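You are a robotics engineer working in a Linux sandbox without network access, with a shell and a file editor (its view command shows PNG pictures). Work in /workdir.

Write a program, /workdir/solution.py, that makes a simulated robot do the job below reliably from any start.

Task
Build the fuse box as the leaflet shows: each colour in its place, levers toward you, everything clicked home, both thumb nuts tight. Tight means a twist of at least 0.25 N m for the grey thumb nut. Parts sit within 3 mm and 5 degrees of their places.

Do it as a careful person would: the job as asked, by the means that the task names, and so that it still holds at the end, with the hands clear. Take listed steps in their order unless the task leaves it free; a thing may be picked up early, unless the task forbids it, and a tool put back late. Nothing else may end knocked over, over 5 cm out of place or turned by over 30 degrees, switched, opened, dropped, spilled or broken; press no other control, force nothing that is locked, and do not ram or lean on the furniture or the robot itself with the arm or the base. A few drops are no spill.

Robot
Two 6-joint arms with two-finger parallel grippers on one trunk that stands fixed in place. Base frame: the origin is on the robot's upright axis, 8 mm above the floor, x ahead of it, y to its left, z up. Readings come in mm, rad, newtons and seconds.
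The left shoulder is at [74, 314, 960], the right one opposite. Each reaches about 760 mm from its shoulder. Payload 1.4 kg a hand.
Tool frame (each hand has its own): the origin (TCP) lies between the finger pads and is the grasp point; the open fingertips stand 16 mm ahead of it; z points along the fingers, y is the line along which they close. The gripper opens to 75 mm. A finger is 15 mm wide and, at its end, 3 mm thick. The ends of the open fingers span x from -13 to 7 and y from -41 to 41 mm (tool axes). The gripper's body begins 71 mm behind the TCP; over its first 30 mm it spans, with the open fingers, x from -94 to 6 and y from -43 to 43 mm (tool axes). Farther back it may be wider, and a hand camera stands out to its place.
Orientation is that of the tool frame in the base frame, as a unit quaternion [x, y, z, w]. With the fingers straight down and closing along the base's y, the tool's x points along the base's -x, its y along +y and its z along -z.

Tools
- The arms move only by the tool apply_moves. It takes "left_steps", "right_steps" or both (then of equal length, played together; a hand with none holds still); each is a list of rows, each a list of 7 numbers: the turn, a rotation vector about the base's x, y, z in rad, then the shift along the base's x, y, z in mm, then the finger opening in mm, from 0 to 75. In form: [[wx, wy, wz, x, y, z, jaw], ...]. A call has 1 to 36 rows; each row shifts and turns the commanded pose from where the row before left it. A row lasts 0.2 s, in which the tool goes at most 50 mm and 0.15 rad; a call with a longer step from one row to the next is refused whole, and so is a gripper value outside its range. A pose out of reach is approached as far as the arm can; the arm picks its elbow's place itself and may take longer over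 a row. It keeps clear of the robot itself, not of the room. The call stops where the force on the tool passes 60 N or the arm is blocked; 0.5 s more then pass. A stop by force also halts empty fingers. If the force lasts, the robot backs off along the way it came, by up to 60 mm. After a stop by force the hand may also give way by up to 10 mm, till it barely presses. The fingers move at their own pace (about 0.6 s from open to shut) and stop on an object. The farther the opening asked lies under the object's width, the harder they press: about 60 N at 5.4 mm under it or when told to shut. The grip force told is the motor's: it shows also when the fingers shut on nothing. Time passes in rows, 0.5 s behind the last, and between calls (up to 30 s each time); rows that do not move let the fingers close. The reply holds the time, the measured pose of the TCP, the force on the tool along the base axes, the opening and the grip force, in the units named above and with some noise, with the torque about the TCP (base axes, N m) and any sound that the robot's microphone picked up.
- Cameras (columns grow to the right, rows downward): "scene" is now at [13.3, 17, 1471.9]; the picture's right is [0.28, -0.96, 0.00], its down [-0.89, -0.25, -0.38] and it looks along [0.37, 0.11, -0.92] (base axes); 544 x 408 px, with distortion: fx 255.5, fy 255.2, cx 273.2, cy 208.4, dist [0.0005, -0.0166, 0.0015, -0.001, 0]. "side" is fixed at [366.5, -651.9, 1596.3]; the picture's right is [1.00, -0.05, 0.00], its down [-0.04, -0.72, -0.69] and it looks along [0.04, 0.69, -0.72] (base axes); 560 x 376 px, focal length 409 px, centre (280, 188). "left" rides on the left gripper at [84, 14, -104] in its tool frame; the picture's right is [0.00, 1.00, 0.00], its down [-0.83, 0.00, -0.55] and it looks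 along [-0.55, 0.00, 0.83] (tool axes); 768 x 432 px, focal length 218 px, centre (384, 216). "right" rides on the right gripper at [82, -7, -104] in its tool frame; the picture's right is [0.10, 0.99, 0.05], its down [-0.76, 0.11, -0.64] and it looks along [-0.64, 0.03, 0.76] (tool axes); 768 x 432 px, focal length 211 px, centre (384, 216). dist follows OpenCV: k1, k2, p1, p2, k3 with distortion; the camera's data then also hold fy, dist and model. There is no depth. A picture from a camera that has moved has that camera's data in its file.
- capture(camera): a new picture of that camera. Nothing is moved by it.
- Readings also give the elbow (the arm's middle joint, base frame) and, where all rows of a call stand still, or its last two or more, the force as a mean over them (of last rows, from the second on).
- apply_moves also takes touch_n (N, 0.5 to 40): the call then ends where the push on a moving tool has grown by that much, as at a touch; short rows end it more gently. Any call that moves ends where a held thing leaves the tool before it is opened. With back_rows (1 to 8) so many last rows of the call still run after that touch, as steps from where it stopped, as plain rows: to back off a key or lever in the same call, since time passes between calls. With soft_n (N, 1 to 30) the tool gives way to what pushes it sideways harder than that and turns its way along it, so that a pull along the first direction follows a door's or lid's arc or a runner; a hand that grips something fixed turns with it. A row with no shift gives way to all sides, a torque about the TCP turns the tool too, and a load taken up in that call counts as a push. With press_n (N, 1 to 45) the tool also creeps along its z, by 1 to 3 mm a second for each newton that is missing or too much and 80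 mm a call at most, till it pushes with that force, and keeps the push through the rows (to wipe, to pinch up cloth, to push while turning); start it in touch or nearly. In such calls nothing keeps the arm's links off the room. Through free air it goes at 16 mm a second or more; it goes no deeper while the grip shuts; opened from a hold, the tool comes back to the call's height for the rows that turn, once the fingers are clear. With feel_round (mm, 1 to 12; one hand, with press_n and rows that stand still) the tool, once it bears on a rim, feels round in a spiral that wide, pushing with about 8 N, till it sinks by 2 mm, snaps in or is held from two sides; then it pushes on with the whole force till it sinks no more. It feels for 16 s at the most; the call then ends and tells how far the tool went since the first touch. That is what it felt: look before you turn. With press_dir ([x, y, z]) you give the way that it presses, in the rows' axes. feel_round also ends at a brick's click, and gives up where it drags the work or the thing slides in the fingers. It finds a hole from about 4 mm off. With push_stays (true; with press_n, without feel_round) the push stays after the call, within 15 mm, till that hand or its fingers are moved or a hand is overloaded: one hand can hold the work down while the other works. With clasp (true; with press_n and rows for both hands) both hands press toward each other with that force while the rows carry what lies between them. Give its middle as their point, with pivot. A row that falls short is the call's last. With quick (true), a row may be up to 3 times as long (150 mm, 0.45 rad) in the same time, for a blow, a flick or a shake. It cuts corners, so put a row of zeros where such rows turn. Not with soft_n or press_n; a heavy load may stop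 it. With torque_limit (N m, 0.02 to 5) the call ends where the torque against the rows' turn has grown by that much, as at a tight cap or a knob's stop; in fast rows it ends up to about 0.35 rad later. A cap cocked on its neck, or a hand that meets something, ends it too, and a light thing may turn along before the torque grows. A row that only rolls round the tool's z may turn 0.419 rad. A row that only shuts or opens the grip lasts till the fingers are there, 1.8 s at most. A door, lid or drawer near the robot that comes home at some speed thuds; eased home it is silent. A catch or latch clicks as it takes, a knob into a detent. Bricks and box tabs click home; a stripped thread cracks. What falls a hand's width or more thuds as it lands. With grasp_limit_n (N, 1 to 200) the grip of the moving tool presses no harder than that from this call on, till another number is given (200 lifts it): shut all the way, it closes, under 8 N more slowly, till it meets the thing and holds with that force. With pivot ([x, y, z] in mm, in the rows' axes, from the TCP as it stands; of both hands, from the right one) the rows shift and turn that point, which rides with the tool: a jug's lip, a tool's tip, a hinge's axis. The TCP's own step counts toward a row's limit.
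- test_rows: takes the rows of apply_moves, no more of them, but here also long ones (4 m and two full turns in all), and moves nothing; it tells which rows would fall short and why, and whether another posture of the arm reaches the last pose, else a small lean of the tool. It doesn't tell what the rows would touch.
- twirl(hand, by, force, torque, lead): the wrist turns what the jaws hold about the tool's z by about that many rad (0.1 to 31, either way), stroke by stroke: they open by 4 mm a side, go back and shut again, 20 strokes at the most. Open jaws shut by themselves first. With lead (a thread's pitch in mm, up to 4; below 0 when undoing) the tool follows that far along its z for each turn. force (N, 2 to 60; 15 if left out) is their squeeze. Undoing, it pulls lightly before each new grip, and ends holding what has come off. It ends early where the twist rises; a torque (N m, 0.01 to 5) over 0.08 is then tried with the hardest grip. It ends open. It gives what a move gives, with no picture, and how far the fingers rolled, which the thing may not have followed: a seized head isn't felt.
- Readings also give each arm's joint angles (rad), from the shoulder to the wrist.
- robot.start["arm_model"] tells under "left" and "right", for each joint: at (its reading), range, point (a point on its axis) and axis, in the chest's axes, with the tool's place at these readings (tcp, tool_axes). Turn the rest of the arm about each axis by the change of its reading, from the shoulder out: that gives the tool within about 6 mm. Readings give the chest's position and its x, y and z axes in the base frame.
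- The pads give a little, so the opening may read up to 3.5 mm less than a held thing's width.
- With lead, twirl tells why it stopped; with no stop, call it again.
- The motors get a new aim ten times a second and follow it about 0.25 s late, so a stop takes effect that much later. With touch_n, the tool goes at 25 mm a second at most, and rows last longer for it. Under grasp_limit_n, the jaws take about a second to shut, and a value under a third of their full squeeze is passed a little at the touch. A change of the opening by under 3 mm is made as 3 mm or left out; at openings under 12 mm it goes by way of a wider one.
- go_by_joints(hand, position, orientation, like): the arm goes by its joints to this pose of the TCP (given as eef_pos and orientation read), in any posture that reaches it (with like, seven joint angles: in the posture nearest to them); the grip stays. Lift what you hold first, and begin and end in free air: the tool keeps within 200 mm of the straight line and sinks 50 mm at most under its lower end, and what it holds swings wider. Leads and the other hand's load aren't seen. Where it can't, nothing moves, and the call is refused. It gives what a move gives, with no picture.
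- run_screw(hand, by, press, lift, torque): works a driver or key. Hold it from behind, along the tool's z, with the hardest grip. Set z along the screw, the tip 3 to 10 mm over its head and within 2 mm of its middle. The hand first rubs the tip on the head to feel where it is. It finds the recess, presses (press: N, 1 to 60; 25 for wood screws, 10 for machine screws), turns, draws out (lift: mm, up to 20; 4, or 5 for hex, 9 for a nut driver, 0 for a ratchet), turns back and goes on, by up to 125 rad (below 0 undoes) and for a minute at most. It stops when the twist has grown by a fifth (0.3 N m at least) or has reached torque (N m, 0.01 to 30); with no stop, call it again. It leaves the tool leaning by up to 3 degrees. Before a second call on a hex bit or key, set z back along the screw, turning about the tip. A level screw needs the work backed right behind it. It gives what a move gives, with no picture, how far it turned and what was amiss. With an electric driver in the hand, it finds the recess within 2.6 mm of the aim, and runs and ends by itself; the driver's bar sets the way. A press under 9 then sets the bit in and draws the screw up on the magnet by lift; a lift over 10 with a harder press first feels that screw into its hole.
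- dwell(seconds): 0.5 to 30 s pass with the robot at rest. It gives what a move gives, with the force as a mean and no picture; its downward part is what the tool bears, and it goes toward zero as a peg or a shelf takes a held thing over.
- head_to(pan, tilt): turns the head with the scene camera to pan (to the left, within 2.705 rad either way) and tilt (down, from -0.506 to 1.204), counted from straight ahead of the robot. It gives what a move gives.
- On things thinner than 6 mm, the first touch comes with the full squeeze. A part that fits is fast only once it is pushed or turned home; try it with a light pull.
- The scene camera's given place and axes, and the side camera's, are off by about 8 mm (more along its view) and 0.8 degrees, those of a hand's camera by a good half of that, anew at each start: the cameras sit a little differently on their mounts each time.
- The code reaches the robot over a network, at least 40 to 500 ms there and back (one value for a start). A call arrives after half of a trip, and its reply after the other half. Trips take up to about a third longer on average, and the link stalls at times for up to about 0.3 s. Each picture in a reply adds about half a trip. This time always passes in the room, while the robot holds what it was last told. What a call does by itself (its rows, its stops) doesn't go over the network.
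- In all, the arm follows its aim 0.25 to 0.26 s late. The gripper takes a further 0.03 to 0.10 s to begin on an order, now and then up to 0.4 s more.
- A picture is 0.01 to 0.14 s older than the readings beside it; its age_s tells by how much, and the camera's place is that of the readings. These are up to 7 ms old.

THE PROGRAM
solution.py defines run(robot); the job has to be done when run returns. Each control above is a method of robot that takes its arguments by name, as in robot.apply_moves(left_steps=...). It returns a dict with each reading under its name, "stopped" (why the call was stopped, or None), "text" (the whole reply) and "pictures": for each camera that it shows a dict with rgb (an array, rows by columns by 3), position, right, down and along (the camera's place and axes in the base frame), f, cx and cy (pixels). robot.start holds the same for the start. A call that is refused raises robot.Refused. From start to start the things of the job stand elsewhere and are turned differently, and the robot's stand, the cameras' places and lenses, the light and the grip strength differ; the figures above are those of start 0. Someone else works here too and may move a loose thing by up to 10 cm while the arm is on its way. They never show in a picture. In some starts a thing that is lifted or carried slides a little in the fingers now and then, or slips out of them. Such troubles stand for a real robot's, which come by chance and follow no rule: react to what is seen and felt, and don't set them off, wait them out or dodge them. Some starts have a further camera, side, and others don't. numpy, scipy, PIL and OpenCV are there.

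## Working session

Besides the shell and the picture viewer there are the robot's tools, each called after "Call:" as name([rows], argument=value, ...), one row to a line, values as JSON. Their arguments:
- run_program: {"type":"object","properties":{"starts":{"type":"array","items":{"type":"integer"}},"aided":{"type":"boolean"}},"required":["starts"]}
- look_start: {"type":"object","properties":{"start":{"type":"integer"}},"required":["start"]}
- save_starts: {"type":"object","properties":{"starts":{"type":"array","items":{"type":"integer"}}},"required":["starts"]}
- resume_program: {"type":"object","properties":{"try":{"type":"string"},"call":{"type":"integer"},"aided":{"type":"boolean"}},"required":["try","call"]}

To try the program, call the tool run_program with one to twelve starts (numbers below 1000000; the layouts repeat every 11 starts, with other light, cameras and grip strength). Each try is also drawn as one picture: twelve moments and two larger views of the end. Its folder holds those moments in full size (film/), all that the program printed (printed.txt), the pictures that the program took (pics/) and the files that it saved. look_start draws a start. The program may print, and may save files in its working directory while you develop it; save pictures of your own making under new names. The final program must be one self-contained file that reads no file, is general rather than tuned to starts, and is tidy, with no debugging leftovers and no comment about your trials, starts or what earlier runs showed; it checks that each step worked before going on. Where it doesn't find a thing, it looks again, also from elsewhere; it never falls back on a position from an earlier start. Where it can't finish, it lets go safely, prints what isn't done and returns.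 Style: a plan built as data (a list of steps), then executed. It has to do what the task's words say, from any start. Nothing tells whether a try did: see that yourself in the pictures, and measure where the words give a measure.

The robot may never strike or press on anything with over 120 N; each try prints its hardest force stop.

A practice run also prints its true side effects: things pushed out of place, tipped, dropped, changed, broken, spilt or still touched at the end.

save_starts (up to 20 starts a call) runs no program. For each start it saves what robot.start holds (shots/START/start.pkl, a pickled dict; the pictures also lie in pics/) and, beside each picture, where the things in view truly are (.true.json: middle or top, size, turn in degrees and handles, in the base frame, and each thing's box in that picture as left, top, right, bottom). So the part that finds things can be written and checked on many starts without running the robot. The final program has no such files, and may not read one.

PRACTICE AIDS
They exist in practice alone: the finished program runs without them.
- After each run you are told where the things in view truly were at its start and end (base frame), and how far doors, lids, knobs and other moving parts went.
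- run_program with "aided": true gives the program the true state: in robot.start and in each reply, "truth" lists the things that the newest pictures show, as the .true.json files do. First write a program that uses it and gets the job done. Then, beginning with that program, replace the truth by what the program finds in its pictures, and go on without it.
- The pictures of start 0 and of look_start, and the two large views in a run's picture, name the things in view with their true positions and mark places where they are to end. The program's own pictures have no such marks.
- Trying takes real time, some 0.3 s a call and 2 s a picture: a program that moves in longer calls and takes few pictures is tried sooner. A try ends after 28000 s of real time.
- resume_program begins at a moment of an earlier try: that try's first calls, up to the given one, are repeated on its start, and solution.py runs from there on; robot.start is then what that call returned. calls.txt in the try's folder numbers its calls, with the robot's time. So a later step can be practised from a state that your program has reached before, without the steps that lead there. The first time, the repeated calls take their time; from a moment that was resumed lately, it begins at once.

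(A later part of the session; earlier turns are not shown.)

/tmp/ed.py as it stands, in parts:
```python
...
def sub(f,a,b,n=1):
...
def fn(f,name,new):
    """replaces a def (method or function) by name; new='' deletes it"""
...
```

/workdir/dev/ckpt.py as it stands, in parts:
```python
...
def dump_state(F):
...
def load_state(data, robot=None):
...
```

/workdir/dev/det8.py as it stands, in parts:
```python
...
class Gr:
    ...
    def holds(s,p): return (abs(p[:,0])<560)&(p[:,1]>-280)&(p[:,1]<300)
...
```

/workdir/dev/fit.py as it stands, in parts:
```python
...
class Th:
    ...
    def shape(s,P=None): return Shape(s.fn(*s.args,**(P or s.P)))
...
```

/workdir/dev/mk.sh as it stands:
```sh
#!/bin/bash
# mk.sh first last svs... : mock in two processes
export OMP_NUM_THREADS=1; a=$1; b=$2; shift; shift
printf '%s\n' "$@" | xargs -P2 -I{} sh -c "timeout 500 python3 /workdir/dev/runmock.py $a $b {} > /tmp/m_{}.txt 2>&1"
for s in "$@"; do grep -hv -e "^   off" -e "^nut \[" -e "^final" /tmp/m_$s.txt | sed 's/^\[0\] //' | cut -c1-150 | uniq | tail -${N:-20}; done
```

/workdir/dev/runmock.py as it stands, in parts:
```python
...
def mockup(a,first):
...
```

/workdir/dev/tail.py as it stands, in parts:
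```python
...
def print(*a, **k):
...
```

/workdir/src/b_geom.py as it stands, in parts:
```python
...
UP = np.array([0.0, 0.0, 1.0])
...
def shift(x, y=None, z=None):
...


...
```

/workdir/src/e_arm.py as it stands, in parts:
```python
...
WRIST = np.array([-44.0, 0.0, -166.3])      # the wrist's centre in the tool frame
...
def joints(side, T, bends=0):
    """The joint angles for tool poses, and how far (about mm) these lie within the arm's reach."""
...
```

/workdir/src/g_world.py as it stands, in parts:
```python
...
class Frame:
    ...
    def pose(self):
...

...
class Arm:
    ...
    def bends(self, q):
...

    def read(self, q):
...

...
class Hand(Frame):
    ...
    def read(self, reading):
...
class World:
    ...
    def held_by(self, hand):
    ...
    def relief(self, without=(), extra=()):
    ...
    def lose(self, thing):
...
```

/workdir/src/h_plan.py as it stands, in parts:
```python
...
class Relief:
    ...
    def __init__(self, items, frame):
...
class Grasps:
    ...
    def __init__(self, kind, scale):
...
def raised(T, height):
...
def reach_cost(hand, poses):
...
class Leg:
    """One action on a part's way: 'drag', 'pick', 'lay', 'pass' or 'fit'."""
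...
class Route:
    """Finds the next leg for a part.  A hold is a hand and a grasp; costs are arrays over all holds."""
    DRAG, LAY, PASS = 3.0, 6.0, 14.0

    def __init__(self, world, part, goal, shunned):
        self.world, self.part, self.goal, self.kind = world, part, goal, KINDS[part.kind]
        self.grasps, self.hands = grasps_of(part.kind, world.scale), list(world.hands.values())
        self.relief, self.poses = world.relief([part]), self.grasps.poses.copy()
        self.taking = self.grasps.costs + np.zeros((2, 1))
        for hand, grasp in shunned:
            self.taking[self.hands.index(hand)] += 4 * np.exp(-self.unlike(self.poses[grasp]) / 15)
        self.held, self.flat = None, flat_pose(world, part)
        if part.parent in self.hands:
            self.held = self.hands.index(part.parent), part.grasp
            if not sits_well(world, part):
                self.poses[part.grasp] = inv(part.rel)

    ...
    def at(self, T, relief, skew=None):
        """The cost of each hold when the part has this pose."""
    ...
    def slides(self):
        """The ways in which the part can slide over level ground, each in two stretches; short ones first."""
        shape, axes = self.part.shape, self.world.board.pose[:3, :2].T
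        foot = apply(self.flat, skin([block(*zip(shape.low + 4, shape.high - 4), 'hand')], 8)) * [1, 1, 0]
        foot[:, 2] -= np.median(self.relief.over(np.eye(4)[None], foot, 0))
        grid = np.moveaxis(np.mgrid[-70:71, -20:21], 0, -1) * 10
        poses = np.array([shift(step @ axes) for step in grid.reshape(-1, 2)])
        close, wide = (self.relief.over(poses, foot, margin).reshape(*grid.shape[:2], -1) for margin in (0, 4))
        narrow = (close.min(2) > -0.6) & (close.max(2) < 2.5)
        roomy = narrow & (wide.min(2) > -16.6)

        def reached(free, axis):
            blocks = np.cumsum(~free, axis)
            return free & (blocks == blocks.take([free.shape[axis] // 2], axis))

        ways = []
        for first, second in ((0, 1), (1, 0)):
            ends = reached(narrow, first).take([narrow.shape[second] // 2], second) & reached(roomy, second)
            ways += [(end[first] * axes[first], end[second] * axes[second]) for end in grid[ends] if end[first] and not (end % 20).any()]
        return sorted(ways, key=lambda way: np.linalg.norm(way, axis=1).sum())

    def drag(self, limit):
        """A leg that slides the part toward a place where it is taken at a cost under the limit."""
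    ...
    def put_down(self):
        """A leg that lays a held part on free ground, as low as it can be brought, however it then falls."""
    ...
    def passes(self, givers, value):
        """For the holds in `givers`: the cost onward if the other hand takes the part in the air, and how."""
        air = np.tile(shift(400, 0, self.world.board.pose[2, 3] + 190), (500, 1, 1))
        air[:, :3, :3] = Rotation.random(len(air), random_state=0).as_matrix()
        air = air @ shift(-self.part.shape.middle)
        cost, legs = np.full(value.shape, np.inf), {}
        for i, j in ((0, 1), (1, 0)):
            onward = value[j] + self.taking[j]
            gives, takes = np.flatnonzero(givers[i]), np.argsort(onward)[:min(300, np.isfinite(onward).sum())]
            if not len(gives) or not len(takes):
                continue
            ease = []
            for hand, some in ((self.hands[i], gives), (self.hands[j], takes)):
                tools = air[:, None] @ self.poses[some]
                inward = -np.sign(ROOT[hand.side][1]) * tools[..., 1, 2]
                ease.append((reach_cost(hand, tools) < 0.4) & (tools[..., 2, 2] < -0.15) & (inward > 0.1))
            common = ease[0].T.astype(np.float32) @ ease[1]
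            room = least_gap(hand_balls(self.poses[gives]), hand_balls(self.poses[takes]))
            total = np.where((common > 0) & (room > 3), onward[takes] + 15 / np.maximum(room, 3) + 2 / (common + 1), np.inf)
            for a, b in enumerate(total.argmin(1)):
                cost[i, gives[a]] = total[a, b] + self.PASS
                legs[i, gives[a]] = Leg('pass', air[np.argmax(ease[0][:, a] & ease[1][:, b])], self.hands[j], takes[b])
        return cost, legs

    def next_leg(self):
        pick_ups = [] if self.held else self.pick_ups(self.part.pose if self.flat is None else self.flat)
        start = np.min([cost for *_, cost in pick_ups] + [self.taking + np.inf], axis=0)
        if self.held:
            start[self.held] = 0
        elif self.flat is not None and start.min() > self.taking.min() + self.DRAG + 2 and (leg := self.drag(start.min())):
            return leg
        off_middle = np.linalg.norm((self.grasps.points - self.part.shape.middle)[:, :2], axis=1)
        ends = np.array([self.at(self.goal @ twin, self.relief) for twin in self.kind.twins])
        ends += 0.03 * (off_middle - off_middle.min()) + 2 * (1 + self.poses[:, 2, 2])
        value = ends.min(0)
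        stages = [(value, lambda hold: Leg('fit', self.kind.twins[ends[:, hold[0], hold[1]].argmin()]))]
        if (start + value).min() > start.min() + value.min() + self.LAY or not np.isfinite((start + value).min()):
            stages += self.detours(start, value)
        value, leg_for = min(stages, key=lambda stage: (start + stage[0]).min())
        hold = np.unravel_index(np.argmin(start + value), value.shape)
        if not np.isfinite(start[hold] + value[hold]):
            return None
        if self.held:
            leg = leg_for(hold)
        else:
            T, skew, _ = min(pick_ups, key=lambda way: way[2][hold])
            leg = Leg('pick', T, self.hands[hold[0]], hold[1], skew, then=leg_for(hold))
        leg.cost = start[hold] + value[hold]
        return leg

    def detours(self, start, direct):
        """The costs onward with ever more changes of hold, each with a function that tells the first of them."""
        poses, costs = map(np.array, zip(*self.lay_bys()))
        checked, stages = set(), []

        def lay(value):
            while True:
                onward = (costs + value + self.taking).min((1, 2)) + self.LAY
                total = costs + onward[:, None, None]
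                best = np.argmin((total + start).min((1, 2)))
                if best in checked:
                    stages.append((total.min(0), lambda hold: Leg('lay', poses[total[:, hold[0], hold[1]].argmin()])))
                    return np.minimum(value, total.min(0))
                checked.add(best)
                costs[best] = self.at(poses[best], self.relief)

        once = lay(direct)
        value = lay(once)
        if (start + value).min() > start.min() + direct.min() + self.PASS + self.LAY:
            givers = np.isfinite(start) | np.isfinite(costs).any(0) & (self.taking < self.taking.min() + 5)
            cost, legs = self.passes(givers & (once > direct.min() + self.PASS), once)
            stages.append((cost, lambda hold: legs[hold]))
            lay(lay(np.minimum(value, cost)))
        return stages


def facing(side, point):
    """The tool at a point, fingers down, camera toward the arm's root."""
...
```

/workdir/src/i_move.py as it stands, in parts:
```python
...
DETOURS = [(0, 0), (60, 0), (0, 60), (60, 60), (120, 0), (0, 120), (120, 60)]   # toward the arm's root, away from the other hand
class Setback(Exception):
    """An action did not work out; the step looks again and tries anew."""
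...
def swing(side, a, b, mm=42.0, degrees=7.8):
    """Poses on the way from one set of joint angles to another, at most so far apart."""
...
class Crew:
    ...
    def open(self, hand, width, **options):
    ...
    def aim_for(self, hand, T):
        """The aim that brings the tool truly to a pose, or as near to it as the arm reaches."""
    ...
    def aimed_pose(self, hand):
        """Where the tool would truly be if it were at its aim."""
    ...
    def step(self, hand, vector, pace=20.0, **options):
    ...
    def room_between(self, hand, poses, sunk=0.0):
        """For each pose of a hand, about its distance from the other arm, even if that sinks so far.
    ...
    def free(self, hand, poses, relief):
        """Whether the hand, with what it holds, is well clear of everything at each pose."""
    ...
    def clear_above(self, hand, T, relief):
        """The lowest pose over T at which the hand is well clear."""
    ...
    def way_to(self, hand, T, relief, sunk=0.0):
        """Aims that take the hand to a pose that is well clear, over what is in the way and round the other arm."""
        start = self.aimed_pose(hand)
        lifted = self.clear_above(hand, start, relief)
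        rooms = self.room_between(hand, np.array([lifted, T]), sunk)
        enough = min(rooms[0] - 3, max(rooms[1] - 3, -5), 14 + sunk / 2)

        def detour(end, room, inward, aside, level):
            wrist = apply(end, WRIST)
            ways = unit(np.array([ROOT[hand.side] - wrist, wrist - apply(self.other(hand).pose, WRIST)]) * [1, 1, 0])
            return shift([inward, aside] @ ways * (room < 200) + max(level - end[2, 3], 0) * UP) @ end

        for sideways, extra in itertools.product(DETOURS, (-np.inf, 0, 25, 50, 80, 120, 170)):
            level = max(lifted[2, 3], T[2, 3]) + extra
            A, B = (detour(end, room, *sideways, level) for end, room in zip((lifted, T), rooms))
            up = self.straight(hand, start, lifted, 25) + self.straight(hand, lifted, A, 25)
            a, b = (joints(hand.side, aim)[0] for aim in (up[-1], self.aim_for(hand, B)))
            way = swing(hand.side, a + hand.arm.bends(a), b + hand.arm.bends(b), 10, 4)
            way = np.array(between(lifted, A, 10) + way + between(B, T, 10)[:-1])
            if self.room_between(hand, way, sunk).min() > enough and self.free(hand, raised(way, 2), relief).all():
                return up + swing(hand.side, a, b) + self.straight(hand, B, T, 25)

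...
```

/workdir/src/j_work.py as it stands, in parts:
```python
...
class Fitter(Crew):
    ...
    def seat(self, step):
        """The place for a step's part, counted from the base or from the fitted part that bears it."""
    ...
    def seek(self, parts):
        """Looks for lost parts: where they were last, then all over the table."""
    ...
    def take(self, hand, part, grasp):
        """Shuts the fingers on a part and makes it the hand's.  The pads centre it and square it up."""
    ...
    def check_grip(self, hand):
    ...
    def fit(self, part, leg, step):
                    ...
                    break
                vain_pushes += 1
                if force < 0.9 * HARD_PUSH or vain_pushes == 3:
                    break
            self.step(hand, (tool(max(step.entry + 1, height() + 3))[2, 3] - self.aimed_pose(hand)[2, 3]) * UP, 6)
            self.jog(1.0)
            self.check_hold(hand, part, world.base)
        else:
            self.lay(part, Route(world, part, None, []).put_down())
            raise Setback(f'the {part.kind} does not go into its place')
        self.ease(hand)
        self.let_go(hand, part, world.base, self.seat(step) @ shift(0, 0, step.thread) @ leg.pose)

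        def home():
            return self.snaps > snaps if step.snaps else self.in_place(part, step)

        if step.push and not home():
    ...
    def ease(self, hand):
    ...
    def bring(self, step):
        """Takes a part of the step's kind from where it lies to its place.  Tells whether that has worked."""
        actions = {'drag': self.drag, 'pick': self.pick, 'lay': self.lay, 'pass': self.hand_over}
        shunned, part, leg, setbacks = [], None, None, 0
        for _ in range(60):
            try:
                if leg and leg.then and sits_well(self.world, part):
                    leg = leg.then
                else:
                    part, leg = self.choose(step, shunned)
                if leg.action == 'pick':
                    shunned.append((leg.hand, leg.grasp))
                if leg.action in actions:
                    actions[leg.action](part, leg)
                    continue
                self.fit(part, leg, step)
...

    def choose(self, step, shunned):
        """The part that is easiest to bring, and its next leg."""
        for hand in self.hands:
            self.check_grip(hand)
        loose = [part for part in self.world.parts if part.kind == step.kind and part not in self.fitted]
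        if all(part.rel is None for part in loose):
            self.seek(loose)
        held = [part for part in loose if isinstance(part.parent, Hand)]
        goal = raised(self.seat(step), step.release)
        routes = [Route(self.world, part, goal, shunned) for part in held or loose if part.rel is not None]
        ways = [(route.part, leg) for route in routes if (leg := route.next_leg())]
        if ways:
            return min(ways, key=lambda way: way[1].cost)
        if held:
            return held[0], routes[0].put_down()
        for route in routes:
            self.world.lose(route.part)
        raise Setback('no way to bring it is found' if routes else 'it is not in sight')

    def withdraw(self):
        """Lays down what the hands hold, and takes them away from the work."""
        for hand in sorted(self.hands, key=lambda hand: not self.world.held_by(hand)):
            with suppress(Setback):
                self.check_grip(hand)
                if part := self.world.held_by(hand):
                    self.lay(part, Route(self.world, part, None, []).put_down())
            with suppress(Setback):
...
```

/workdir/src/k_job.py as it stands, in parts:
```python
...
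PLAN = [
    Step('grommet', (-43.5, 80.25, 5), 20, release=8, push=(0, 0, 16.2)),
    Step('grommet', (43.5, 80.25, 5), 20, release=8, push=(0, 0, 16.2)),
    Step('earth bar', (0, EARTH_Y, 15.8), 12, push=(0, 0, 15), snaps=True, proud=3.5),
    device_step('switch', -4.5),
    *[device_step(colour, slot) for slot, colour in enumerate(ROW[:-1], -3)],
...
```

View /workdir/v/a.png

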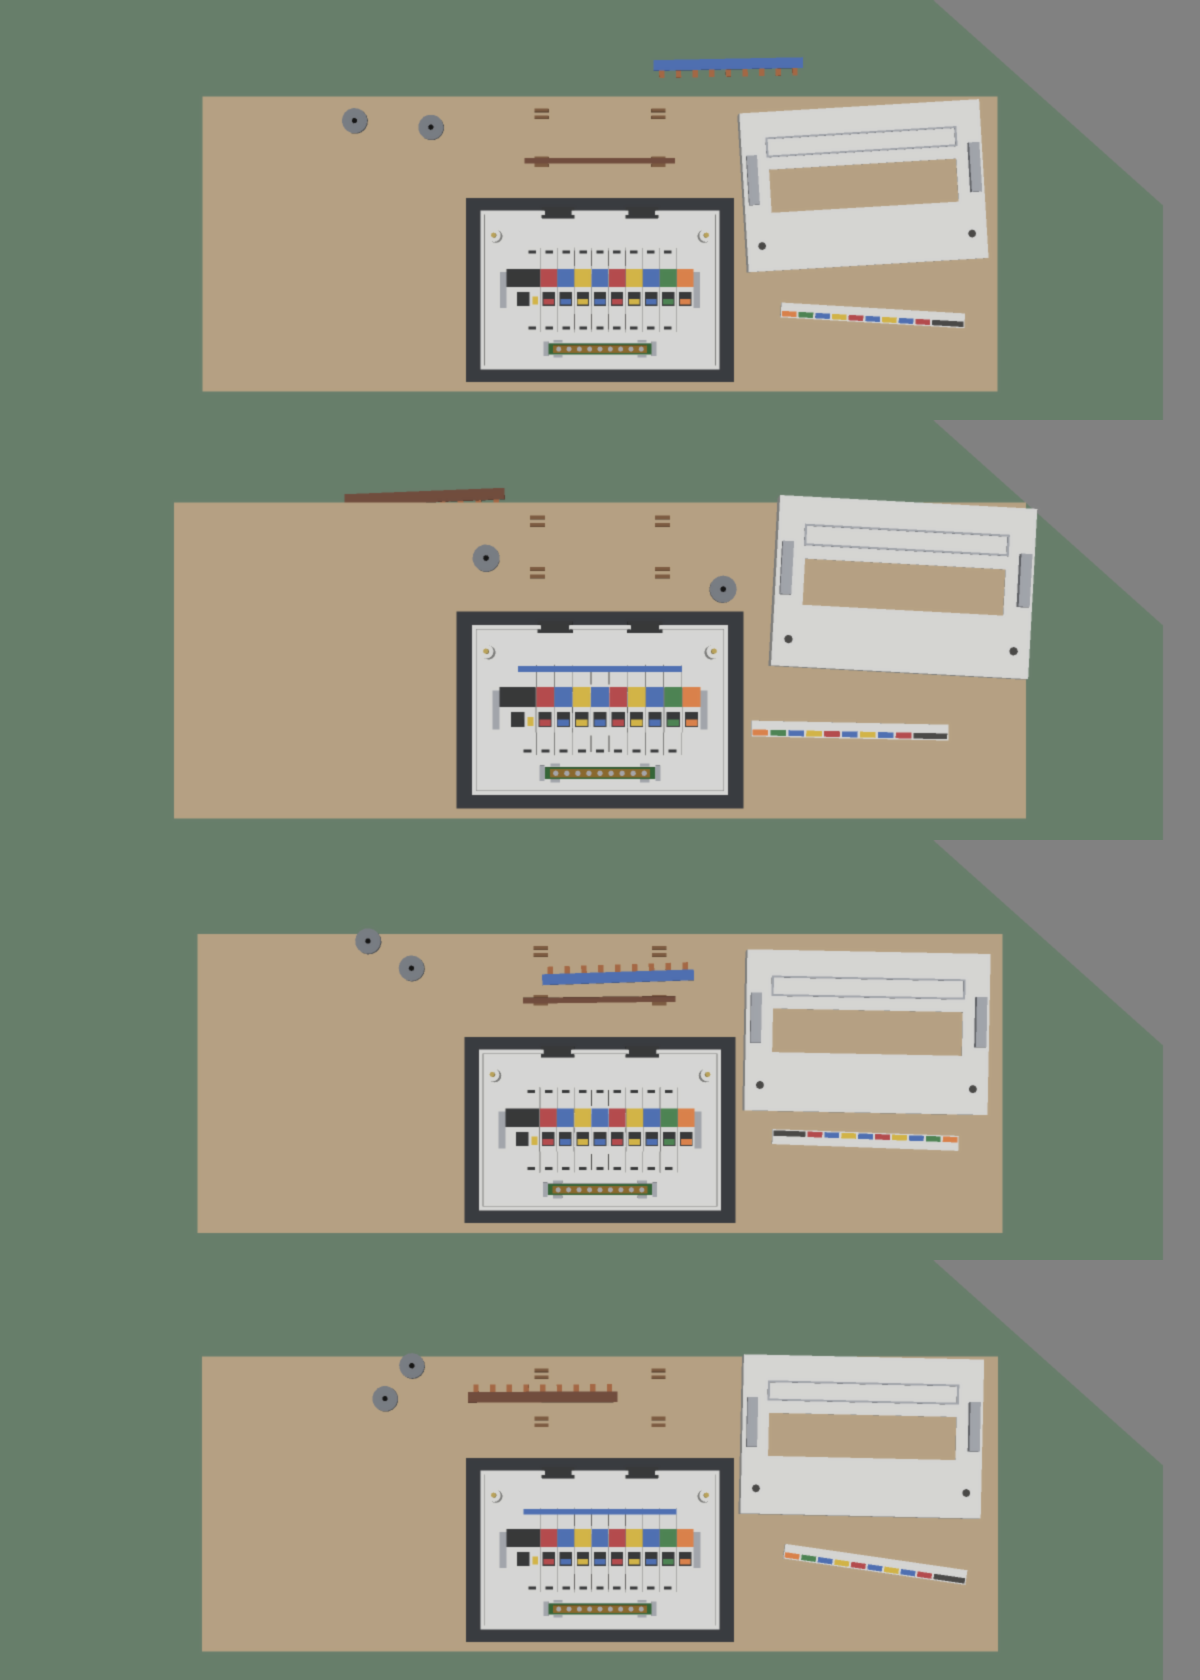

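```bash
cd /workdir && ./q "
sys.argv=['x']; exec(open('dev/runmock.py').read())
for a,first,kind in (('9_5',0,'brown busbar'),('9_5',13,'brown busbar'),('17_3',0,'blue busbar'),('17_3',14,'blue busbar')):
    F,M=mockup(a,first); W=F.world; p=[p for p in W.parts if p.kind==kind][0]
    step=[s for s in PLAN if s.kind==kind][0]
    R=Route(W,p,F.seat(step),[])
    print(a,first,p.centre.round(), [round(np.linalg.norm((p.centre-ROOT[s])[:2])) for s in SIDES], 'heading', np.round(p.pose[:3,0],2))
    rel=R.relief
    for r in (None,rel):
        R.relief=r
        print('  ',[(sk,round(float(c.min()),1), int(np.isfinite(c).sum())) for T,sk,c in R.pick_ups(R.flat) if np.isfinite(c.min())])
    print('  slides',len(R.slides()))
"
```

```text
9_5 0 [640. -75. 745.] [691, 622] heading [-0.14 -0.99  0.  ]
   [(0, 6.0, 23), (-6, 5.5, 49), (-13, 6.5, 40), (-20, 8.7, 40), (20, 11.1, 18), (-27, 11.8, 41), (27, 12.7, 18), (-34, 16.0, 44), (34, 16.8, 30), (0, 6.0, 9), (6, 5.5, 49), (13, 6.5, 40), (-20, 11.1, 18), (20, 8.7, 40), (-27, 12.7, 18), (27, 11.8, 41), (-34, 16.8, 30), (34, 16.0, 44)]
   [(0, 10.7, 8)]
  slides 0
9_5 13 [640. -75. 745.] [691, 622] heading [-0.14 -0.99  0.  ]
   [(0, 6.0, 23), (-6, 5.5, 49), (-13, 6.5, 40), (-20, 8.7, 40), (20, 11.1, 18), (-27, 11.8, 41), (27, 12.7, 18), (-34, 16.0, 44), (34, 16.8, 30), (0, 6.0, 9), (6, 5.5, 49), (13, 6.5, 40), (-20, 11.1, 18), (20, 8.7, 40), (-27, 12.7, 18), (27, 11.8, 41), (-34, 16.8, 30), (34, 16.0, 44)]
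   []
  slides 0
17_3 0 [ 658. -115.  745.] [728, 626] heading [-0.09 -1.   -0.  ]
   [(0, 10.0, 14), (-13, 7.0, 34), (-20, 8.9, 36), (-27, 12.1, 40), (27, 15.1, 9), (-34, 16.2, 42), (34, 17.3, 18), (13, 7.0, 34), (20, 8.9, 36), (-27, 15.1, 9), (27, 12.1, 40), (-34, 17.3, 18), (34, 16.2, 42)]
   [(0, 15.0, 2)]
  slides 0
17_3 14 [ 658. -115.  745.] [728, 626] heading [-0.09 -1.   -0.  ]
   [(0, 10.0, 14), (-13, 7.0, 34), (-20, 8.9, 36), (-27, 12.1, 40), (27, 15.1, 9), (-34, 16.2, 42), (34, 17.3, 18), (13, 7.0, 34), (20, 8.9, 36), (-27, 15.1, 9), (27, 12.1, 40), (-34, 17.3, 18), (34, 16.2, 42)]
   []
  slides 0
```

```bash
cd /workdir && python3 - <<'E'
exec(open('dev/ed.py').read())
sub('h_plan','''            ends = reached(narrow, first).take([narrow.shape[second] // 2], second) & reached(roomy, second)
            ways += [(end[first] * axes[first], end[second] * axes[second]) for end in grid[ends] if end[first] and not (end % 20).any()]''','''            ends = reached(narrow, first).take([narrow.shape[second] // 2], second) & (reached(roomy, second) | (grid[..., second] == 0))
            ways += [(end[first] * axes[first], end[second] * axes[second]) for end in grid[ends] if end[first] and not (end % 20).any()]''')
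E
cat dev/ed.py | head -5; ./q "
sys.argv=['x']; exec(open('dev/runmock.py').read())
for a,first,kind in (('9_5',13,'brown busbar'),('17_3',14,'blue busbar')):
    F,M=mockup(a,first); W=F.world; p=[p for p in W.parts if p.kind==kind][0]
    step=[s for s in PLAN if s.kind==kind][0]
    R=Route(W,p,F.seat(step),[])
    for w in R.slides():
        print(a,(W.board.pose[:3,:3].T@sum(w)).round(),[(sk,round(float(c.min()),1), int(np.isfinite(c).sum())) for T,sk,c in R.pick_ups(shift(sum(w))@R.flat) if np.isfinite(c.min())])
"
```

```text
import re
def sub(f,a,b,n=1):
    p=f'/workdir/src/{f}.py' if '/' not in f else f; s=open(p).read(); assert s.count(a)>=1,(f,a); assert n!=1 or s.count(a)==1,(f,a,s.count(a)); open(p,'w').write(s.replace(a,b))
def fn(f,name,new):
    """replaces a def (method or function) by name; new='' deletes it"""
9_5 [-20.  -0.   0.] []
9_5 [20.  0.  0.] []
9_5 [-40.  -0.   0.] []
9_5 [40.  0.  0.] []
9_5 [-60.  -0.   0.] []
9_5 [60.  0.  0.] []
9_5 [80.  0.  0.] []
9_5 [100.   0.   0.] []
9_5 [120.   0.   0.] []
17_3 [-20.   0.   0.] []
17_3 [20. -0.  0.] []
17_3 [-40.   0.   0.] []
17_3 [40. -0.  0.] []
17_3 [-60.   0.   0.] []
17_3 [-80.   0.   0.] []
17_3 [-100.    0.    0.] []
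17_3 [-120.    0.    0.] []
```

```bash
cd /workdir && python3 - <<'E'
exec(open('dev/ed.py').read())
fn('h_plan','next_leg','''    def next_leg(self):
        pick_ups = [] if self.held else self.pick_ups(self.part.pose if self.flat is None else self.flat)
        start = np.min([cost for *_, cost in pick_ups] + [self.taking + np.inf], axis=0)
        if self.held:
            start[self.held] = 0
        elif self.flat is not None and start.min() > self.taking.min() + self.DRAG + 2 and (leg := self.drag(start.min())):
            return leg
        value, leg_for = min(self.stages(start), key=lambda stage: (start + stage[0]).min())
        hold = np.unravel_index(np.argmin(start + value), start.shape)
        if not np.isfinite((start + value)[hold]):
            return None
        if self.held:
            leg = leg_for(hold)
        else:
            T, skew, _ = min(pick_ups, key=lambda way: way[2][hold])
            leg = Leg('pick', T, self.hands[hold[0]], hold[1], skew, then=leg_for(hold))
        leg.cost = (start + value)[hold]
        return leg

    def stages(self, start):
        """The costs onward with ever more changes of hold, each with a function that tells the first leg."""
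        if self.goal is None:
            return [(0, lambda hold: None)]
        off_middle = np.linalg.norm((self.grasps.points - self.part.shape.middle)[:, :2], axis=1)
        ends = np.array([self.at(self.goal @ twin, self.relief) for twin in self.kind.twins])
        ends += 0.03 * (off_middle - off_middle.min()) + 2 * (1 + self.poses[:, 2, 2])
        value = ends.min(0)
        stages = [(value, lambda hold: Leg('fit', self.kind.twins[ends[:, hold[0], hold[1]].argmin()]))]
        if (start + value).min() > start.min() + value.min() + self.LAY or not np.isfinite((start + value).min()):
            stages += self.detours(start, value)
        return stages
''')
sub('h_plan','''        """The costs onward with ever more changes of hold, each with a function that tells the first of them."""
''','''        """The stages in which the part is laid down and taken anew, or passed from hand to hand."""
''')
sub('h_plan','''    """Finds the next leg for a part.  A hold is a hand and a grasp; costs are arrays over all holds."""''','''    """Finds the next leg for a part toward a goal, or with none, into a hand.

    A hold is a hand and a grasp; costs are arrays over all holds."""''')
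sub('h_plan','def __init__(self, world, part, goal, shunned):','def __init__(self, world, part, goal=None, shunned=()):')
sub('j_work','Route(world, part, None, [])','Route(world, part)')
sub('j_work','Route(self.world, part, None, [])','Route(self.world, part)')
sub('j_work',"""                if leg.action == 'pick':
""","""                if leg.action == 'pick' and part.kind == step.kind:
""")
fn('j_work','choose','''    def choose(self, step, shunned):
        """The part that is easiest to bring, or one that is in its way, and its next leg."""
        world, goal = self.world, raised(self.seat(step), step.release)
        for hand in self.hands:
            self.check_grip(hand)
            if part := world.held_by(hand):
                leg = part.kind == step.kind and Route(world, part, goal, shunned).next_leg()
                return part, leg or Route(world, part).put_down()
        loose = [part for part in world.parts if part not in self.fitted]
        wanted = [part for part in loose if part.kind == step.kind]
        if all(part.rel is None for part in wanted):
            self.seek(wanted)
        wanted = [part for part in wanted if part.rel is not None]
        ways = [(part, leg) for part in wanted if (leg := Route(world, part, goal, shunned).next_leg())]
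        if ways:
            return min(ways, key=lambda way: way[1].cost)
        for part in wanted:
            small = [other for other in loose if other.rel is not None and other not in wanted and other.shape.radius < 100]
            for other in sorted(small, key=lambda other: np.linalg.norm(other.centre - part.centre)):
                if np.linalg.norm(other.centre - part.centre) < part.shape.radius + 180 and (leg := Route(world, other).next_leg()):
                    return other, leg
            world.lose(part)
        raise Setback('no way to bring it is found' if wanted else 'it is not in sight')
''')
E
cat dev/trace.py; N=40 dev/mk.sh 13 15 9_5 17_3
```

```text
import time as _time
_TR = [None]
def log(*a):
    if _TR[0] is None: print(*a, flush=True)
    else: _TR[0].write(' '.join(map(str, a)) + '\n'); _TR[0].flush()
def _kit(W,T): return inv(W.base.pose)@T
def _fmt(T): return f"{T[:3,3].round(1).tolist()} {np.degrees(rotvec(T)).round(1).tolist()}".replace(', ',',')
def _trace():
    def wrap(name):
        f=getattr(Fitter,name)
        def g(self,part,leg,*a):
            W=self.world; s=f"[{getattr(self.robot,'n',0)}] {part.kind} {name} c{leg.cost:.1f}"
            if leg.hand and leg.grasp is not None:
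                G=grasps_of(part.kind,W.scale).poses[leg.grasp]; s+=f" {leg.hand.side[0]} at{(G@[*PAD_MIDDLE,1])[:3].round().astype(int).tolist()} y{'xyz'[abs(G[:3,1]).argmax()]} z{G[:3,2].round(1).tolist()} sk{leg.skew} lean{np.degrees(np.arccos(-.99999*(leg.pose@G)[2,2])):.0f}"
            if name=='lay': s+=f" {leg.pose[:2,3].round().tolist()}"
            if name=='drag': s+=f" {leg.hand.side[0]} from{apply(inv(W.board.pose),part.centre).round().tolist()} by{(leg.way@W.board.pose[:3,:3]).round().tolist()} at{apply(inv(leg.pose)@leg.tool,[0,0,TIP]).round().tolist()} lean{np.degrees(np.arccos(-leg.tool[2,2])):.0f}"
            log(s.replace(', ',',')); r=f(self,part,leg,*a)
            if name=='fit' and part.rel is not None:
                D=min((inv(self.seat(a[0]))@part.pose@t for t in KINDS[part.kind].twins),key=lambda D:apart(D,np.eye(4))[1]); log('   off',_fmt(D),f'sup {part.support:.2f} base',_fmt(W.base.rel))
            return r
        setattr(Fitter,name,g)
    for n in ('pick','lay','hand_over','fit','drag'):
        if hasattr(Fitter,n): wrap(n)
_trace()
blue busbar drag c24.9 r from[-17.0,225.0,-8.0] by[-120.0,-0.0,0.0] at[61.0,4.0,5.0] lean41
blue busbar drag c22.9 r from[-137.0,225.0,-8.0] by[-40.0,0.0,0.0] at[58.0,7.0,6.0] lean52
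nut drag c12.6 l from[-187.0,183.0,6.0] by[0.0,-100.0,0.0] at[-2.0,7.0,19.0] lean49
blue busbar drag c22.2 l from[-177.0,225.0,-8.0] by[-200.0,0.0,0.0] at[-54.0,6.0,5.0] lean52
nut pick c1.9 l at[0,0,11] yy z[0.5,0.0,-0.9] sk0 lean30
nut lay c2.8 [330.0,20.0]
nut pick c4.2 l at[0,0,18] yy z[0.7,0.0,-0.7] sk0 lean45
nut lay c2.8 [310.0,-80.0]
brown busbar drag c18.7 l from[-57.0,157.0,-0.0] by[-180.0,0.0,0.0] at[-55.0,6.0,3.0] lean34
brown busbar drag c15.7 l from[-237.0,157.0,0.0] by[-0.0,-140.0,0.0] at[-66.0,5.0,-0.0] lean32
brown busbar pick c20.8 l at[67,-4,2] yz z[0.0,1.0,0.0] sk0 lean0
brown busbar hand_over c0.0 r at[0,0,9] yy z[-0.3,0.0,-1.0] sk0.0 lean79
brown busbar: there is no free way for the left hand
brown busbar fit c0.2
brown busbar: there is no free way for the left hand
brown busbar fit c0.2
brown busbar: there is no free way for the left hand
brown busbar fit c0.2
brown busbar: there is no free way for the left hand
brown busbar fit c0.2
brown busbar: there is no free way for the left hand
FAILED brown busbar
brown busbar lay c3.1 [410.0,-280.0]
blue busbar: there is no free way for the left hand
brown busbar lay c3.1 [410.0,-280.0]
blue busbar: there is no free way for the left hand
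brown busbar lay c3.1 [410.0,-280.0]
blue busbar: there is no free way for the left hand
brown busbar lay c3.1 [410.0,-280.0]
blue busbar: there is no free way for the left hand
brown busbar lay c3.1 [410.0,-280.0]
blue busbar: there is no free way for the left hand
FAILED blue busbar
start 9_5 calls 91 pics 41 time 71
brown busbar pick c6.2 r at[-45,0,10] yy z[0.3,0.0,-1.0] sk-13 lean17
brown busbar fit c0.0
nut pick c5.1 l at[-1,0,18] yy z[0.7,0.0,-0.7] sk0 lean45
nut lay c2.9 [350.0,-0.0]
blue busbar drag c26.5 r from[18.0,156.0,-0.0] by[-100.0,-0.0,0.0] at[58.0,5.0,6.0] lean30
blue busbar drag c24.8 l from[-82.0,156.0,-0.0] by[-140.0,-0.0,0.0] at[-55.0,5.0,4.0] lean36
blue busbar drag c16.0 l from[-222.0,156.0,-0.0] by[-0.0,-140.0,0.0] at[-67.0,5.0,0.0] lean36
blue busbar pick c23.0 l at[68,-4,2] yz z[0.0,1.0,0.0] sk0 lean0
blue busbar hand_over c0.0 r at[-23,0,7] yy z[0.0,0.0,-1.0] sk0.0 lean55
blue busbar fit c2.0
start 17_3 calls 91 pics 46 time 25
```

```bash
cd /workdir && python3 - <<'E'
exec(open('dev/ed.py').read())
sub('j_work','''            small = [other for other in loose if other.rel is not None and other not in wanted and other.shape.radius < 100]
            for other in sorted(small, key=lambda other: np.linalg.norm(other.centre - part.centre)):
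                if np.linalg.norm(other.centre - part.centre) < part.shape.radius + 180 and (leg := Route(world, other).next_leg()):
                    return other, leg
''','''            effort = {other: np.linalg.norm(other.centre - part.centre) + 2 * other.shape.radius
                      for other in loose if other.rel is not None and other not in wanted}
            for other in sorted(effort, key=effort.get):
                if effort[other] < 270 and (leg := Route(world, other).next_leg()):
                    return other, leg
''')
E
cat > /tmp/t1.py <<'E'
sys.argv=['x']; exec(open('dev/runmock.py').read())
F,M=mockup('12_7',14); W=F.world
_park=Fitter.park
def park(self,hand):
    try: _park(self,hand)
    except Setback:
        open('/tmp/st.bin','wb').write(dump_state(self)); raise SystemExit
Fitter.park=park
F.bring(PLAN[14])
E
./q "exec(open('/tmp/t1.py').read())"; cat dev/ckpt.py; ./q "
F=load_state(open('/tmp/st.bin','rb').read()); W=F.world; h,o=F.hands
np.set_printoptions(precision=2,suppress=True,linewidth=200)
print(h.pose,h.arm.q,o.pose,o.arm.q,sep='\n')
rel=W.relief(); T=facing('left',[240,520,970]); start=F.aimed_pose(h); lifted=F.clear_above(h,start,rel); print(lifted[2,3]-start[2,3], F.room_between(h,np.array([start,lifted,T])))
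a,b=(joints('left',F.aim_for(h,X))[0] for X in (lifted,T)); way=np.array(swing('left',a+h.arm.bends(a),b+h.arm.bends(b),10,4)); print(F.room_between(h,way)[:20],F.free(h,raised(way,2),rel))
"
```

```text
[0] blue busbar drag c23.5 l from[129.0,223.0,-8.0] by[-150.0,0.0,0.0] at[55.0,6.0,3.0] lean52
[0] blue busbar drag c21.0 l from[-21.0,223.0,-8.0] by[-100.0,0.0,0.0] at[59.0,4.0,7.0] lean36
[0] blue busbar pick c31.0 l at[58,7,-7] yx z[0.0,-0.8,0.6] sk0 lean37
[0] blue busbar hand_over c0.0 r at[-22,0,8] yy z[0.3,0.0,-1.0] sk0.0 lean69
[0] blue busbar fit c4.5
   off [0.8,-0.4,-0.0] [0.0,-0.1,-0.1] sup 0.69 base [0.0,-0.0,-0.0] [-0.0,0.0,-0.0]

import pickle, io, zlib, base64, traceback
class _P(pickle.Pickler):
    def persistent_id(s, o):
        if isinstance(o, type) and globals().get(o.__name__) is o and o is not Rotation: return o.__name__
        if type(o).__name__ in ('Rec', 'Mock'): return 'ROBOT'
def dump_state(F):
    b = io.BytesIO(); _P(b).dump(F); return zlib.compress(b.getvalue(), 1)
def load_state(data, robot=None):
    class U(pickle.Unpickler):
        def persistent_load(s, i): return robot if i == 'ROBOT' else globals()[i]
    F = U(io.BytesIO(zlib.decompress(data))).load()
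    for t in F.world.things: t.shape = Shape(KINDS[t.kind].solids, F.world.scale)
    F.world.trunk = Shape(trunk_model())
    for t in F.world.things:
        if not hasattr(t, 'doubts'): t.doubts = np.array([-.2]); t.grip_width = t.parent.width if isinstance(t.parent, Hand) else None
    F.fitted = {p: min((s for s in PLAN if s.kind == o.kind), key=lambda s: np.linalg.norm(np.subtract(s.place, o.place))) for p, o in F.fitted.items()}
    return FTraceback (most recent call last):
  File "/workdir/dev/q.py", line 1, in <module>
    exec(open('/workdir/dev/lib.py').read()); exec(sys.argv[1])
                                              ~~~~^^^^^^^^^^^^^
  File "<string>", line 2, in <module>
FileNotFoundError: [Errno 2] No such file or directory: '/tmp/st.bin'
```

```bash
cd /workdir && sed -i "s/mockup('12_7',14)/mockup('9_5',13)/; s/PLAN\[14\]/PLAN[13]/" /tmp/t1.py && ./q "exec(open('/tmp/t1.py').read())" | cut -c1-100; cat > /tmp/t2.py <<'E'
F=load_state(open('/tmp/st.bin','rb').read()); W=F.world; h,o=F.hands
np.set_printoptions(precision=2,suppress=True,linewidth=200)
print(h.pose[:3],h.arm.q,o.pose[:3],o.arm.q,sep='\n')
rel=W.relief(); T=facing('left',[240,520,970]); start=F.aimed_pose(h); lifted=F.clear_above(h,start,rel); print(lifted[2,3]-start[2,3], F.room_between(h,np.array([start,lifted,T])))
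a,b=(joints('left',F.aim_for(h,X))[0] for X in (lifted,T)); way=np.array(swing('left',a+h.arm.bends(a),b+h.arm.bends(b),10,4)); print(F.room_between(h,way)[:20],F.free(h,raised(way,2),rel)*1)
E
./q "exec(open('/tmp/t2.py').read())"
```

```text
[0] nut drag c12.6 l from[-187.0,183.0,6.0] by[-0.0,-100.0,0.0] at[-2.0,7.0,19.0] lean49
[0] nut pick c1.9 l at[0,0,11] yy z[0.5,0.0,-0.9] sk0 lean30
[0] nut lay c2.8 [330.0,0.0]
[0] nut pick c4.2 l at[0,0,18] yy z[0.7,0.0,-0.7] sk0 lean45
[0] nut lay c2.8 [350.0,100.0]
[0] brown busbar drag c18.7 l from[-57.0,157.0,-0.0] by[-180.0,0.0,0.0] at[-55.0,6.0,3.0] lean34
[0] brown busbar drag c15.7 l from[-237.0,157.0,0.0] by[0.0,-140.0,0.0] at[-66.0,5.0,-0.0] lean32
[0] brown busbar pick c20.8 l at[67,-4,2] yz z[0.0,1.0,0.0] sk0 lean0
[0] brown busbar hand_over c0.0 r at[0,0,9] yy z[-0.3,0.0,-1.0] sk0.0 lean79
[[  0.76   0.19   0.63 310.71]
 [  0.36  -0.92  -0.15 -13.17]
 [  0.55   0.34  -0.76 948.64]]
[-1.21  0.15  2.07  0.46  1.01  1.74]
[[ -0.78  -0.62   0.02 400.47]
 [ -0.1    0.15   0.98 -15.12]
 [ -0.61   0.77  -0.18 938.72]]
[ 0.33  0.45  2.06 -0.44  0.39  0.42]
196.0 [ 58.25 101.48 453.93]
[105.87 105.6  105.82 106.52 107.7  109.34 111.44 113.98 116.94 120.32 124.08 128.21 127.91 127.83 128.17 128.93 130.1  131.69 133.66 136.03] [0 0 1 1 1 1 1 1 1 1 1 1 1 1 1 1 1 1 1 1 1 1 1 1 1 1 1 1 1 1 1 1 1 1 1 1 1 1 1 1 1 1 1 1 1 1 1 1 1 1 1 1 1 1 1 1 1 1 1 1 1 1 1 1 1 1 1 1 1 1 1 1 1 1 1 1 1 1 1 1 1 1 1 1]
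```

```bash
cd /workdir && grep -n -A4 "def trunk_model" src/c_models.py; python3 - <<'E'
exec(open('dev/ed.py').read())
sub('h_plan','''                ease.append((reach_cost(hand, tools) < 0.4) & (tools[..., 2, 2] < -0.15) & (inward > 0.1))''',
'''                off_trunk = tools[..., 0, :] @ [*WRIST - 60 * UP, 1] > 200
                ease.append((reach_cost(hand, tools) < 0.4) & (tools[..., 2, 2] < -0.15) & (inward > 0.1) & off_trunk)''')
sub('h_plan','np.tile(shift(400, 0, self','np.tile(shift(420, 0, self')
sub('i_move','''            if self.room_between(hand, way, sunk).min() > enough and self.free(hand, raised(way, 2), relief).all():
''','''            if self.room_between(hand, way, sunk).min() > enough and stays_free(self.free(hand, raised(way, 2), relief)):
''')
sub('i_move','''        for sideways, extra in itertools.product(DETOURS''','''        def stays_free(free):
            return free[min(np.argmax(free), 4):].all()

        for sideways, extra in itertools.product(DETOURS''')
E
cat > /tmp/all.sh <<'E'
N=200 /workdir/dev/mk.sh 0 19 17_0 15_1 14_2 17_3 12_4 9_5 13_6 12_7 14_8 11_9 9_10 > /tmp/all.txt 2>&1
E
sed -i 's/timeout 500/timeout 1500/' dev/mk.sh; time sh /tmp/all.sh; grep -E "^start|FAILED|Error|: " /tmp/all.txt | uniq | head -60
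```

```text
33:def trunk_model():
34-    return [block((-200, 180), 420, (700, 905), 'unknown'), block((0, 130), 230, (800, 1500), 'unknown')]
35-
36-
37-def board_model():
Still running in the background as job /tmp/bash_jobs.1000/982b88f553af (pid 6700).
```

```bash
cd /workdir && grep -E "^start|FAILED|Error|: " /tmp/all.txt | uniq -c | head -60
```

```text
      5 earth bar: a pose is out of reach
      1 FAILED earth bar
      5 switch: a pose is out of reach
      1 FAILED switch
      5 red: a pose is out of reach
      1 FAILED red
      5 blue: a pose is out of reach
      1 FAILED blue
      5 yellow: a pose is out of reach
      1 FAILED yellow
      5 blue: a pose is out of reach
      1 FAILED blue
      5 red: a pose is out of reach
      1 FAILED red
      5 yellow: a pose is out of reach
      1 FAILED yellow
      5 blue: a pose is out of reach
      1 FAILED blue
      5 green: a pose is out of reach
      1 FAILED green
      5 orange: a pose is out of reach
      1 FAILED orange
      5 brown busbar: a pose is out of reach
      1 FAILED brown busbar
      5 blue busbar: a pose is out of reach
      1 FAILED blue busbar
      5 cover: a pose is out of reach
      1 FAILED cover
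      5 strip: a pose is out of reach
      1 FAILED strip
      5 nut: a pose is out of reach
      1 FAILED nut
      5 nut: a pose is out of reach
      1 FAILED nut
      1 start 17_0 calls 91 pics 47 time 76
      1 grommet: no way to bring it is found
      1 grommet: it is not in sight
      1 FAILED grommet
      1 switch: no way to bring it is found
      1 FAILED switch
      2 nut: the nut is not home
      1 start 15_1 calls 697 pics 382 time 196
      2 nut: the nut is not home
      1 start 14_2 calls 689 pics 326 time 131
      1 switch: no way to bring it is found
      1 FAILED switch
      1 green: the fingers shut to 50.8 mm, not 41.9 mm
      3 nut: the nut is not home
      1 nut: no way to bring it is found
      1 start 17_3 calls 787 pics 380 time 177
      1 cover: the fingers shut to 19.4 mm, not 10.4 mm
      2 nut: the nut is not home
      1 nut: the fingers do not get round the nut
      1 nut: the nut is not home
      1 start 12_4 calls 762 pics 347 time 143
      1 grommet: it is not in sight
      1 FAILED grommet
      3 nut: the nut is not home
      1 start 9_5 calls 854 pics 449 time 232
      1 nut: the nut is not home
```

```bash
cd /workdir && grep -E "^start|FAILED|Error|: " /tmp/all.txt | uniq -c | tail -n +61 | grep -v "not home"; for s in 17_0; do head -14 /tmp/m_$s.txt | cut -c1-140; done; for s in 15_1 17_3 12_4; do echo == $s; grep -B3 -A1 -E "no way|shut to" /tmp/m_$s.txt | grep -v "^   off" | cut -c1-130; done
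```

```text
      1 start 13_6 calls 721 pics 315 time 127
      1 start 12_7 calls 756 pics 350 time 146
      1 start 14_8 calls 581 pics 265 time 102
      1 start 11_9 calls 740 pics 352 time 155
      1 start 9_10 calls 717 pics 333 time 131
[0] grommet pick c7.8 r at[0,0,8] yy z[0.0,0.0,-1.0] sk0 lean1
[0] grommet lay c0.0 [350.0,0.0]
[0] grommet pick c1.1 l at[0,0,8] yy z[-0.3,0.0,-1.0] sk0 lean15
[0] grommet fit c0.0
   off [0.1,0.2,-0.1] [0.4,0.0,0.0] sup 0.65 base [-0.0,-0.0,-0.0] [0.0,-0.0,-0.0]
[0] grommet pick c8.5 r at[0,0,8] yy z[0.3,0.0,-1.0] sk0 lean14
[0] grommet lay c0.0 [350.0,0.0]
[0] grommet pick c1.6 l at[0,0,12] yy z[-0.3,0.0,-1.0] sk0 lean15
[0] grommet fit c0.0
   off [0.1,-0.4,-0.1] [-0.3,-0.1,-0.1] sup 0.56 base [-0.0,0.0,-0.0] [0.0,-0.0,-0.0]
[0] earth bar pick c19.3 r at[-40,-4,8] yz z[-0.5,0.9,0.0] sk0 lean30
[0] earth bar hand_over c0.0 l at[15,0,7] yy z[0.0,0.0,-1.0] sk0.0 lean23
earth bar: a pose is out of reach
[0] earth bar fit c0.5
== 15_1
[0] grommet pick c1.0 l at[0,0,8] yy z[0.3,0.0,-1.0] sk0 lean15
[0] grommet fit c0.0
grommet: no way to bring it is found
grommet: it is not in sight
--
[0] yellow pick c1.2 l at[0,0,55] yy z[0.0,0.0,-1.0] sk0 lean0
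[0] yellow lay c10.4 [334.0,-45.0]
switch: no way to bring it is found
switch: no way to bring it is found
switch: no way to bring it is found
switch: no way to bring it is found
switch: no way to bring it is found
FAILED switch
== 17_3
[0] orange pick c1.8 l at[0,0,50] yx z[0.0,-0.5,-0.9] sk0 lean30
[0] orange lay c10.9 [310.0,0.0]
switch: no way to bring it is found
switch: no way to bring it is found
switch: no way to bring it is found
switch: no way to bring it is found
switch: no way to bring it is found
FAILED switch
--
[0] blue fit c0.0
[0] green pick c10.4 l at[-1,0,52] yy z[0.7,0.0,-0.7] sk0 lean45
green: the fingers shut to 50.8 mm, not 41.9 mm
[0] green pick c12.9 l at[0,0,57] yy z[0.9,0.0,-0.5] sk0 lean60
--
nut [0. 0. 0.] [0. 0. 0.] 25.4 False [5.6,-0.4,18.9] [-102.6,-102.4,39.8] [0.1,0.0,-0.0] [-0.0,-0.0,-0.1]
nut [0. 0. 0.] [0. 0. 0.] 25.200000000000003 torque [6.0,-0.4,18.8] [-103.0,-104.0,39.2] [0.1,-0.0,-0.0] [-0.0,-0.0,0.0]
final [0.0, np.float64(0.5), np.float64(0.5)]
nut: no way to bring it is found
[0] nut drag c12.6 l from[-231.0,188.0,6.0] by[0.0,-100.0,0.0] at[5.0,-8.0,19.0] lean48
== 12_4
[0] blue busbar fit c0.0
[0] cover pick c21.0 r at[112,5,53] yx z[0.0,-0.7,-0.7] sk0 lean45
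cover: the fingers shut to 19.4 mm, not 10.4 mm
[0] cover pick c25.0 r at[112,5,53] yx z[0.0,-0.7,-0.7] sk0 lean45
```

```bash
cd /workdir && sed -i "s/mockup('9_5',13)/mockup('17_0',2)/; s/PLAN\[13\]/PLAN[2]/" /tmp/t1.py && ./q "exec(open('/tmp/t1.py').read())" | cut -c1-100; ./q "exec(open('/tmp/t2.py').read())" 2>&1 | grep -v "^  " ; ./q "
sys.argv=['x']; exec(open('dev/runmock.py').read())
np.set_printoptions(precision=2,suppress=True,linewidth=200)
ims=[]
for a in ('15_1','17_3'):
    F,M=mockup(a,3); W=F.world; p=[p for p in W.parts if p.kind=='switch'][0]; ims.append(topview(F))
    R=Route(W,p,F.seat(PLAN[3]))
    print(a,p.centre.round(),fmt(p.pose),p.pose[:3,2],R.flat is not None)
    start=np.min([c for *_,c in R.pick_ups(R.flat)],axis=0); print(start.min(1),np.isfinite(start).sum())
    print([(np.min(s[0],1),np.min(start+s[0])) for s in R.stages(start)])
cv2.imwrite('v/a.png',np.vstack(ims)[:,:,::-1])
"
```

```text
[0] earth bar pick c19.3 r at[-40,-4,8] yz z[-0.5,0.9,0.0] sk0 lean30
[0] earth bar hand_over c0.0 l at[15,0,7] yy z[0.0,0.0,-1.0] sk0.0 lean23
[[ -0.14   0.98   0.1  421.88]
 [  0.91   0.17  -0.37  -9.47]
 [ -0.38   0.04  -0.92 945.22]]
[-0.69  0.63  1.11  1.05  1.8   0.68]
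[[  0.61   0.1    0.79 365.23]
 [ -0.71  -0.38   0.6    1.23]
 [  0.36  -0.92  -0.16 925.7 ]]
[ 1.01  0.48  2.66 -1.41  1.93 -1.88]
0.0 [ 27.68  27.68 360.9 ]
[ 29.86  33.32  37.86  43.26  49.32  55.9   62.75  67.74  73.05  78.64  84.49  90.55  96.81 103.22 109.77 116.44 123.21 130.06 136.98 143.96] [1 1 1 1 1 1 1 1 1 1 1 1 1 1 1 1 1 1 1 1 1 1 1 1 1 1 1 1 1 1 1 1 1 1 1 1 1 1 1 1 1 1 1 1 1 1 1 1 1 1 1 1 1 1 1 1 1 1 1 1 1 1 1 1 1 1 1 1 1 1 1 1 1 1 1 1 1 1]
15_1 [505. 656. 756.] [471.5, 641.9, 756.3] [-18.0, 88.7, 18.0] [0.92 0.39 0.  ] True
[inf inf] 0
[(array([0.11,  inf]), np.float64(inf)), (array([7.11, 7.15]), np.float64(inf)), (array([7.11, 7.15]), np.float64(inf))]
17_3 [722. 291. 759.] [687.5, 289.7, 759.2] [-126.0, -2.7, -126.0] [1.   0.04 0.  ] True
[inf inf] 0
[(array([0.68, 0.73]), np.float64(inf)), (array([8.14, 8.14]), np.float64(inf)), (array([8.14, 8.14]), np.float64(inf))]
```

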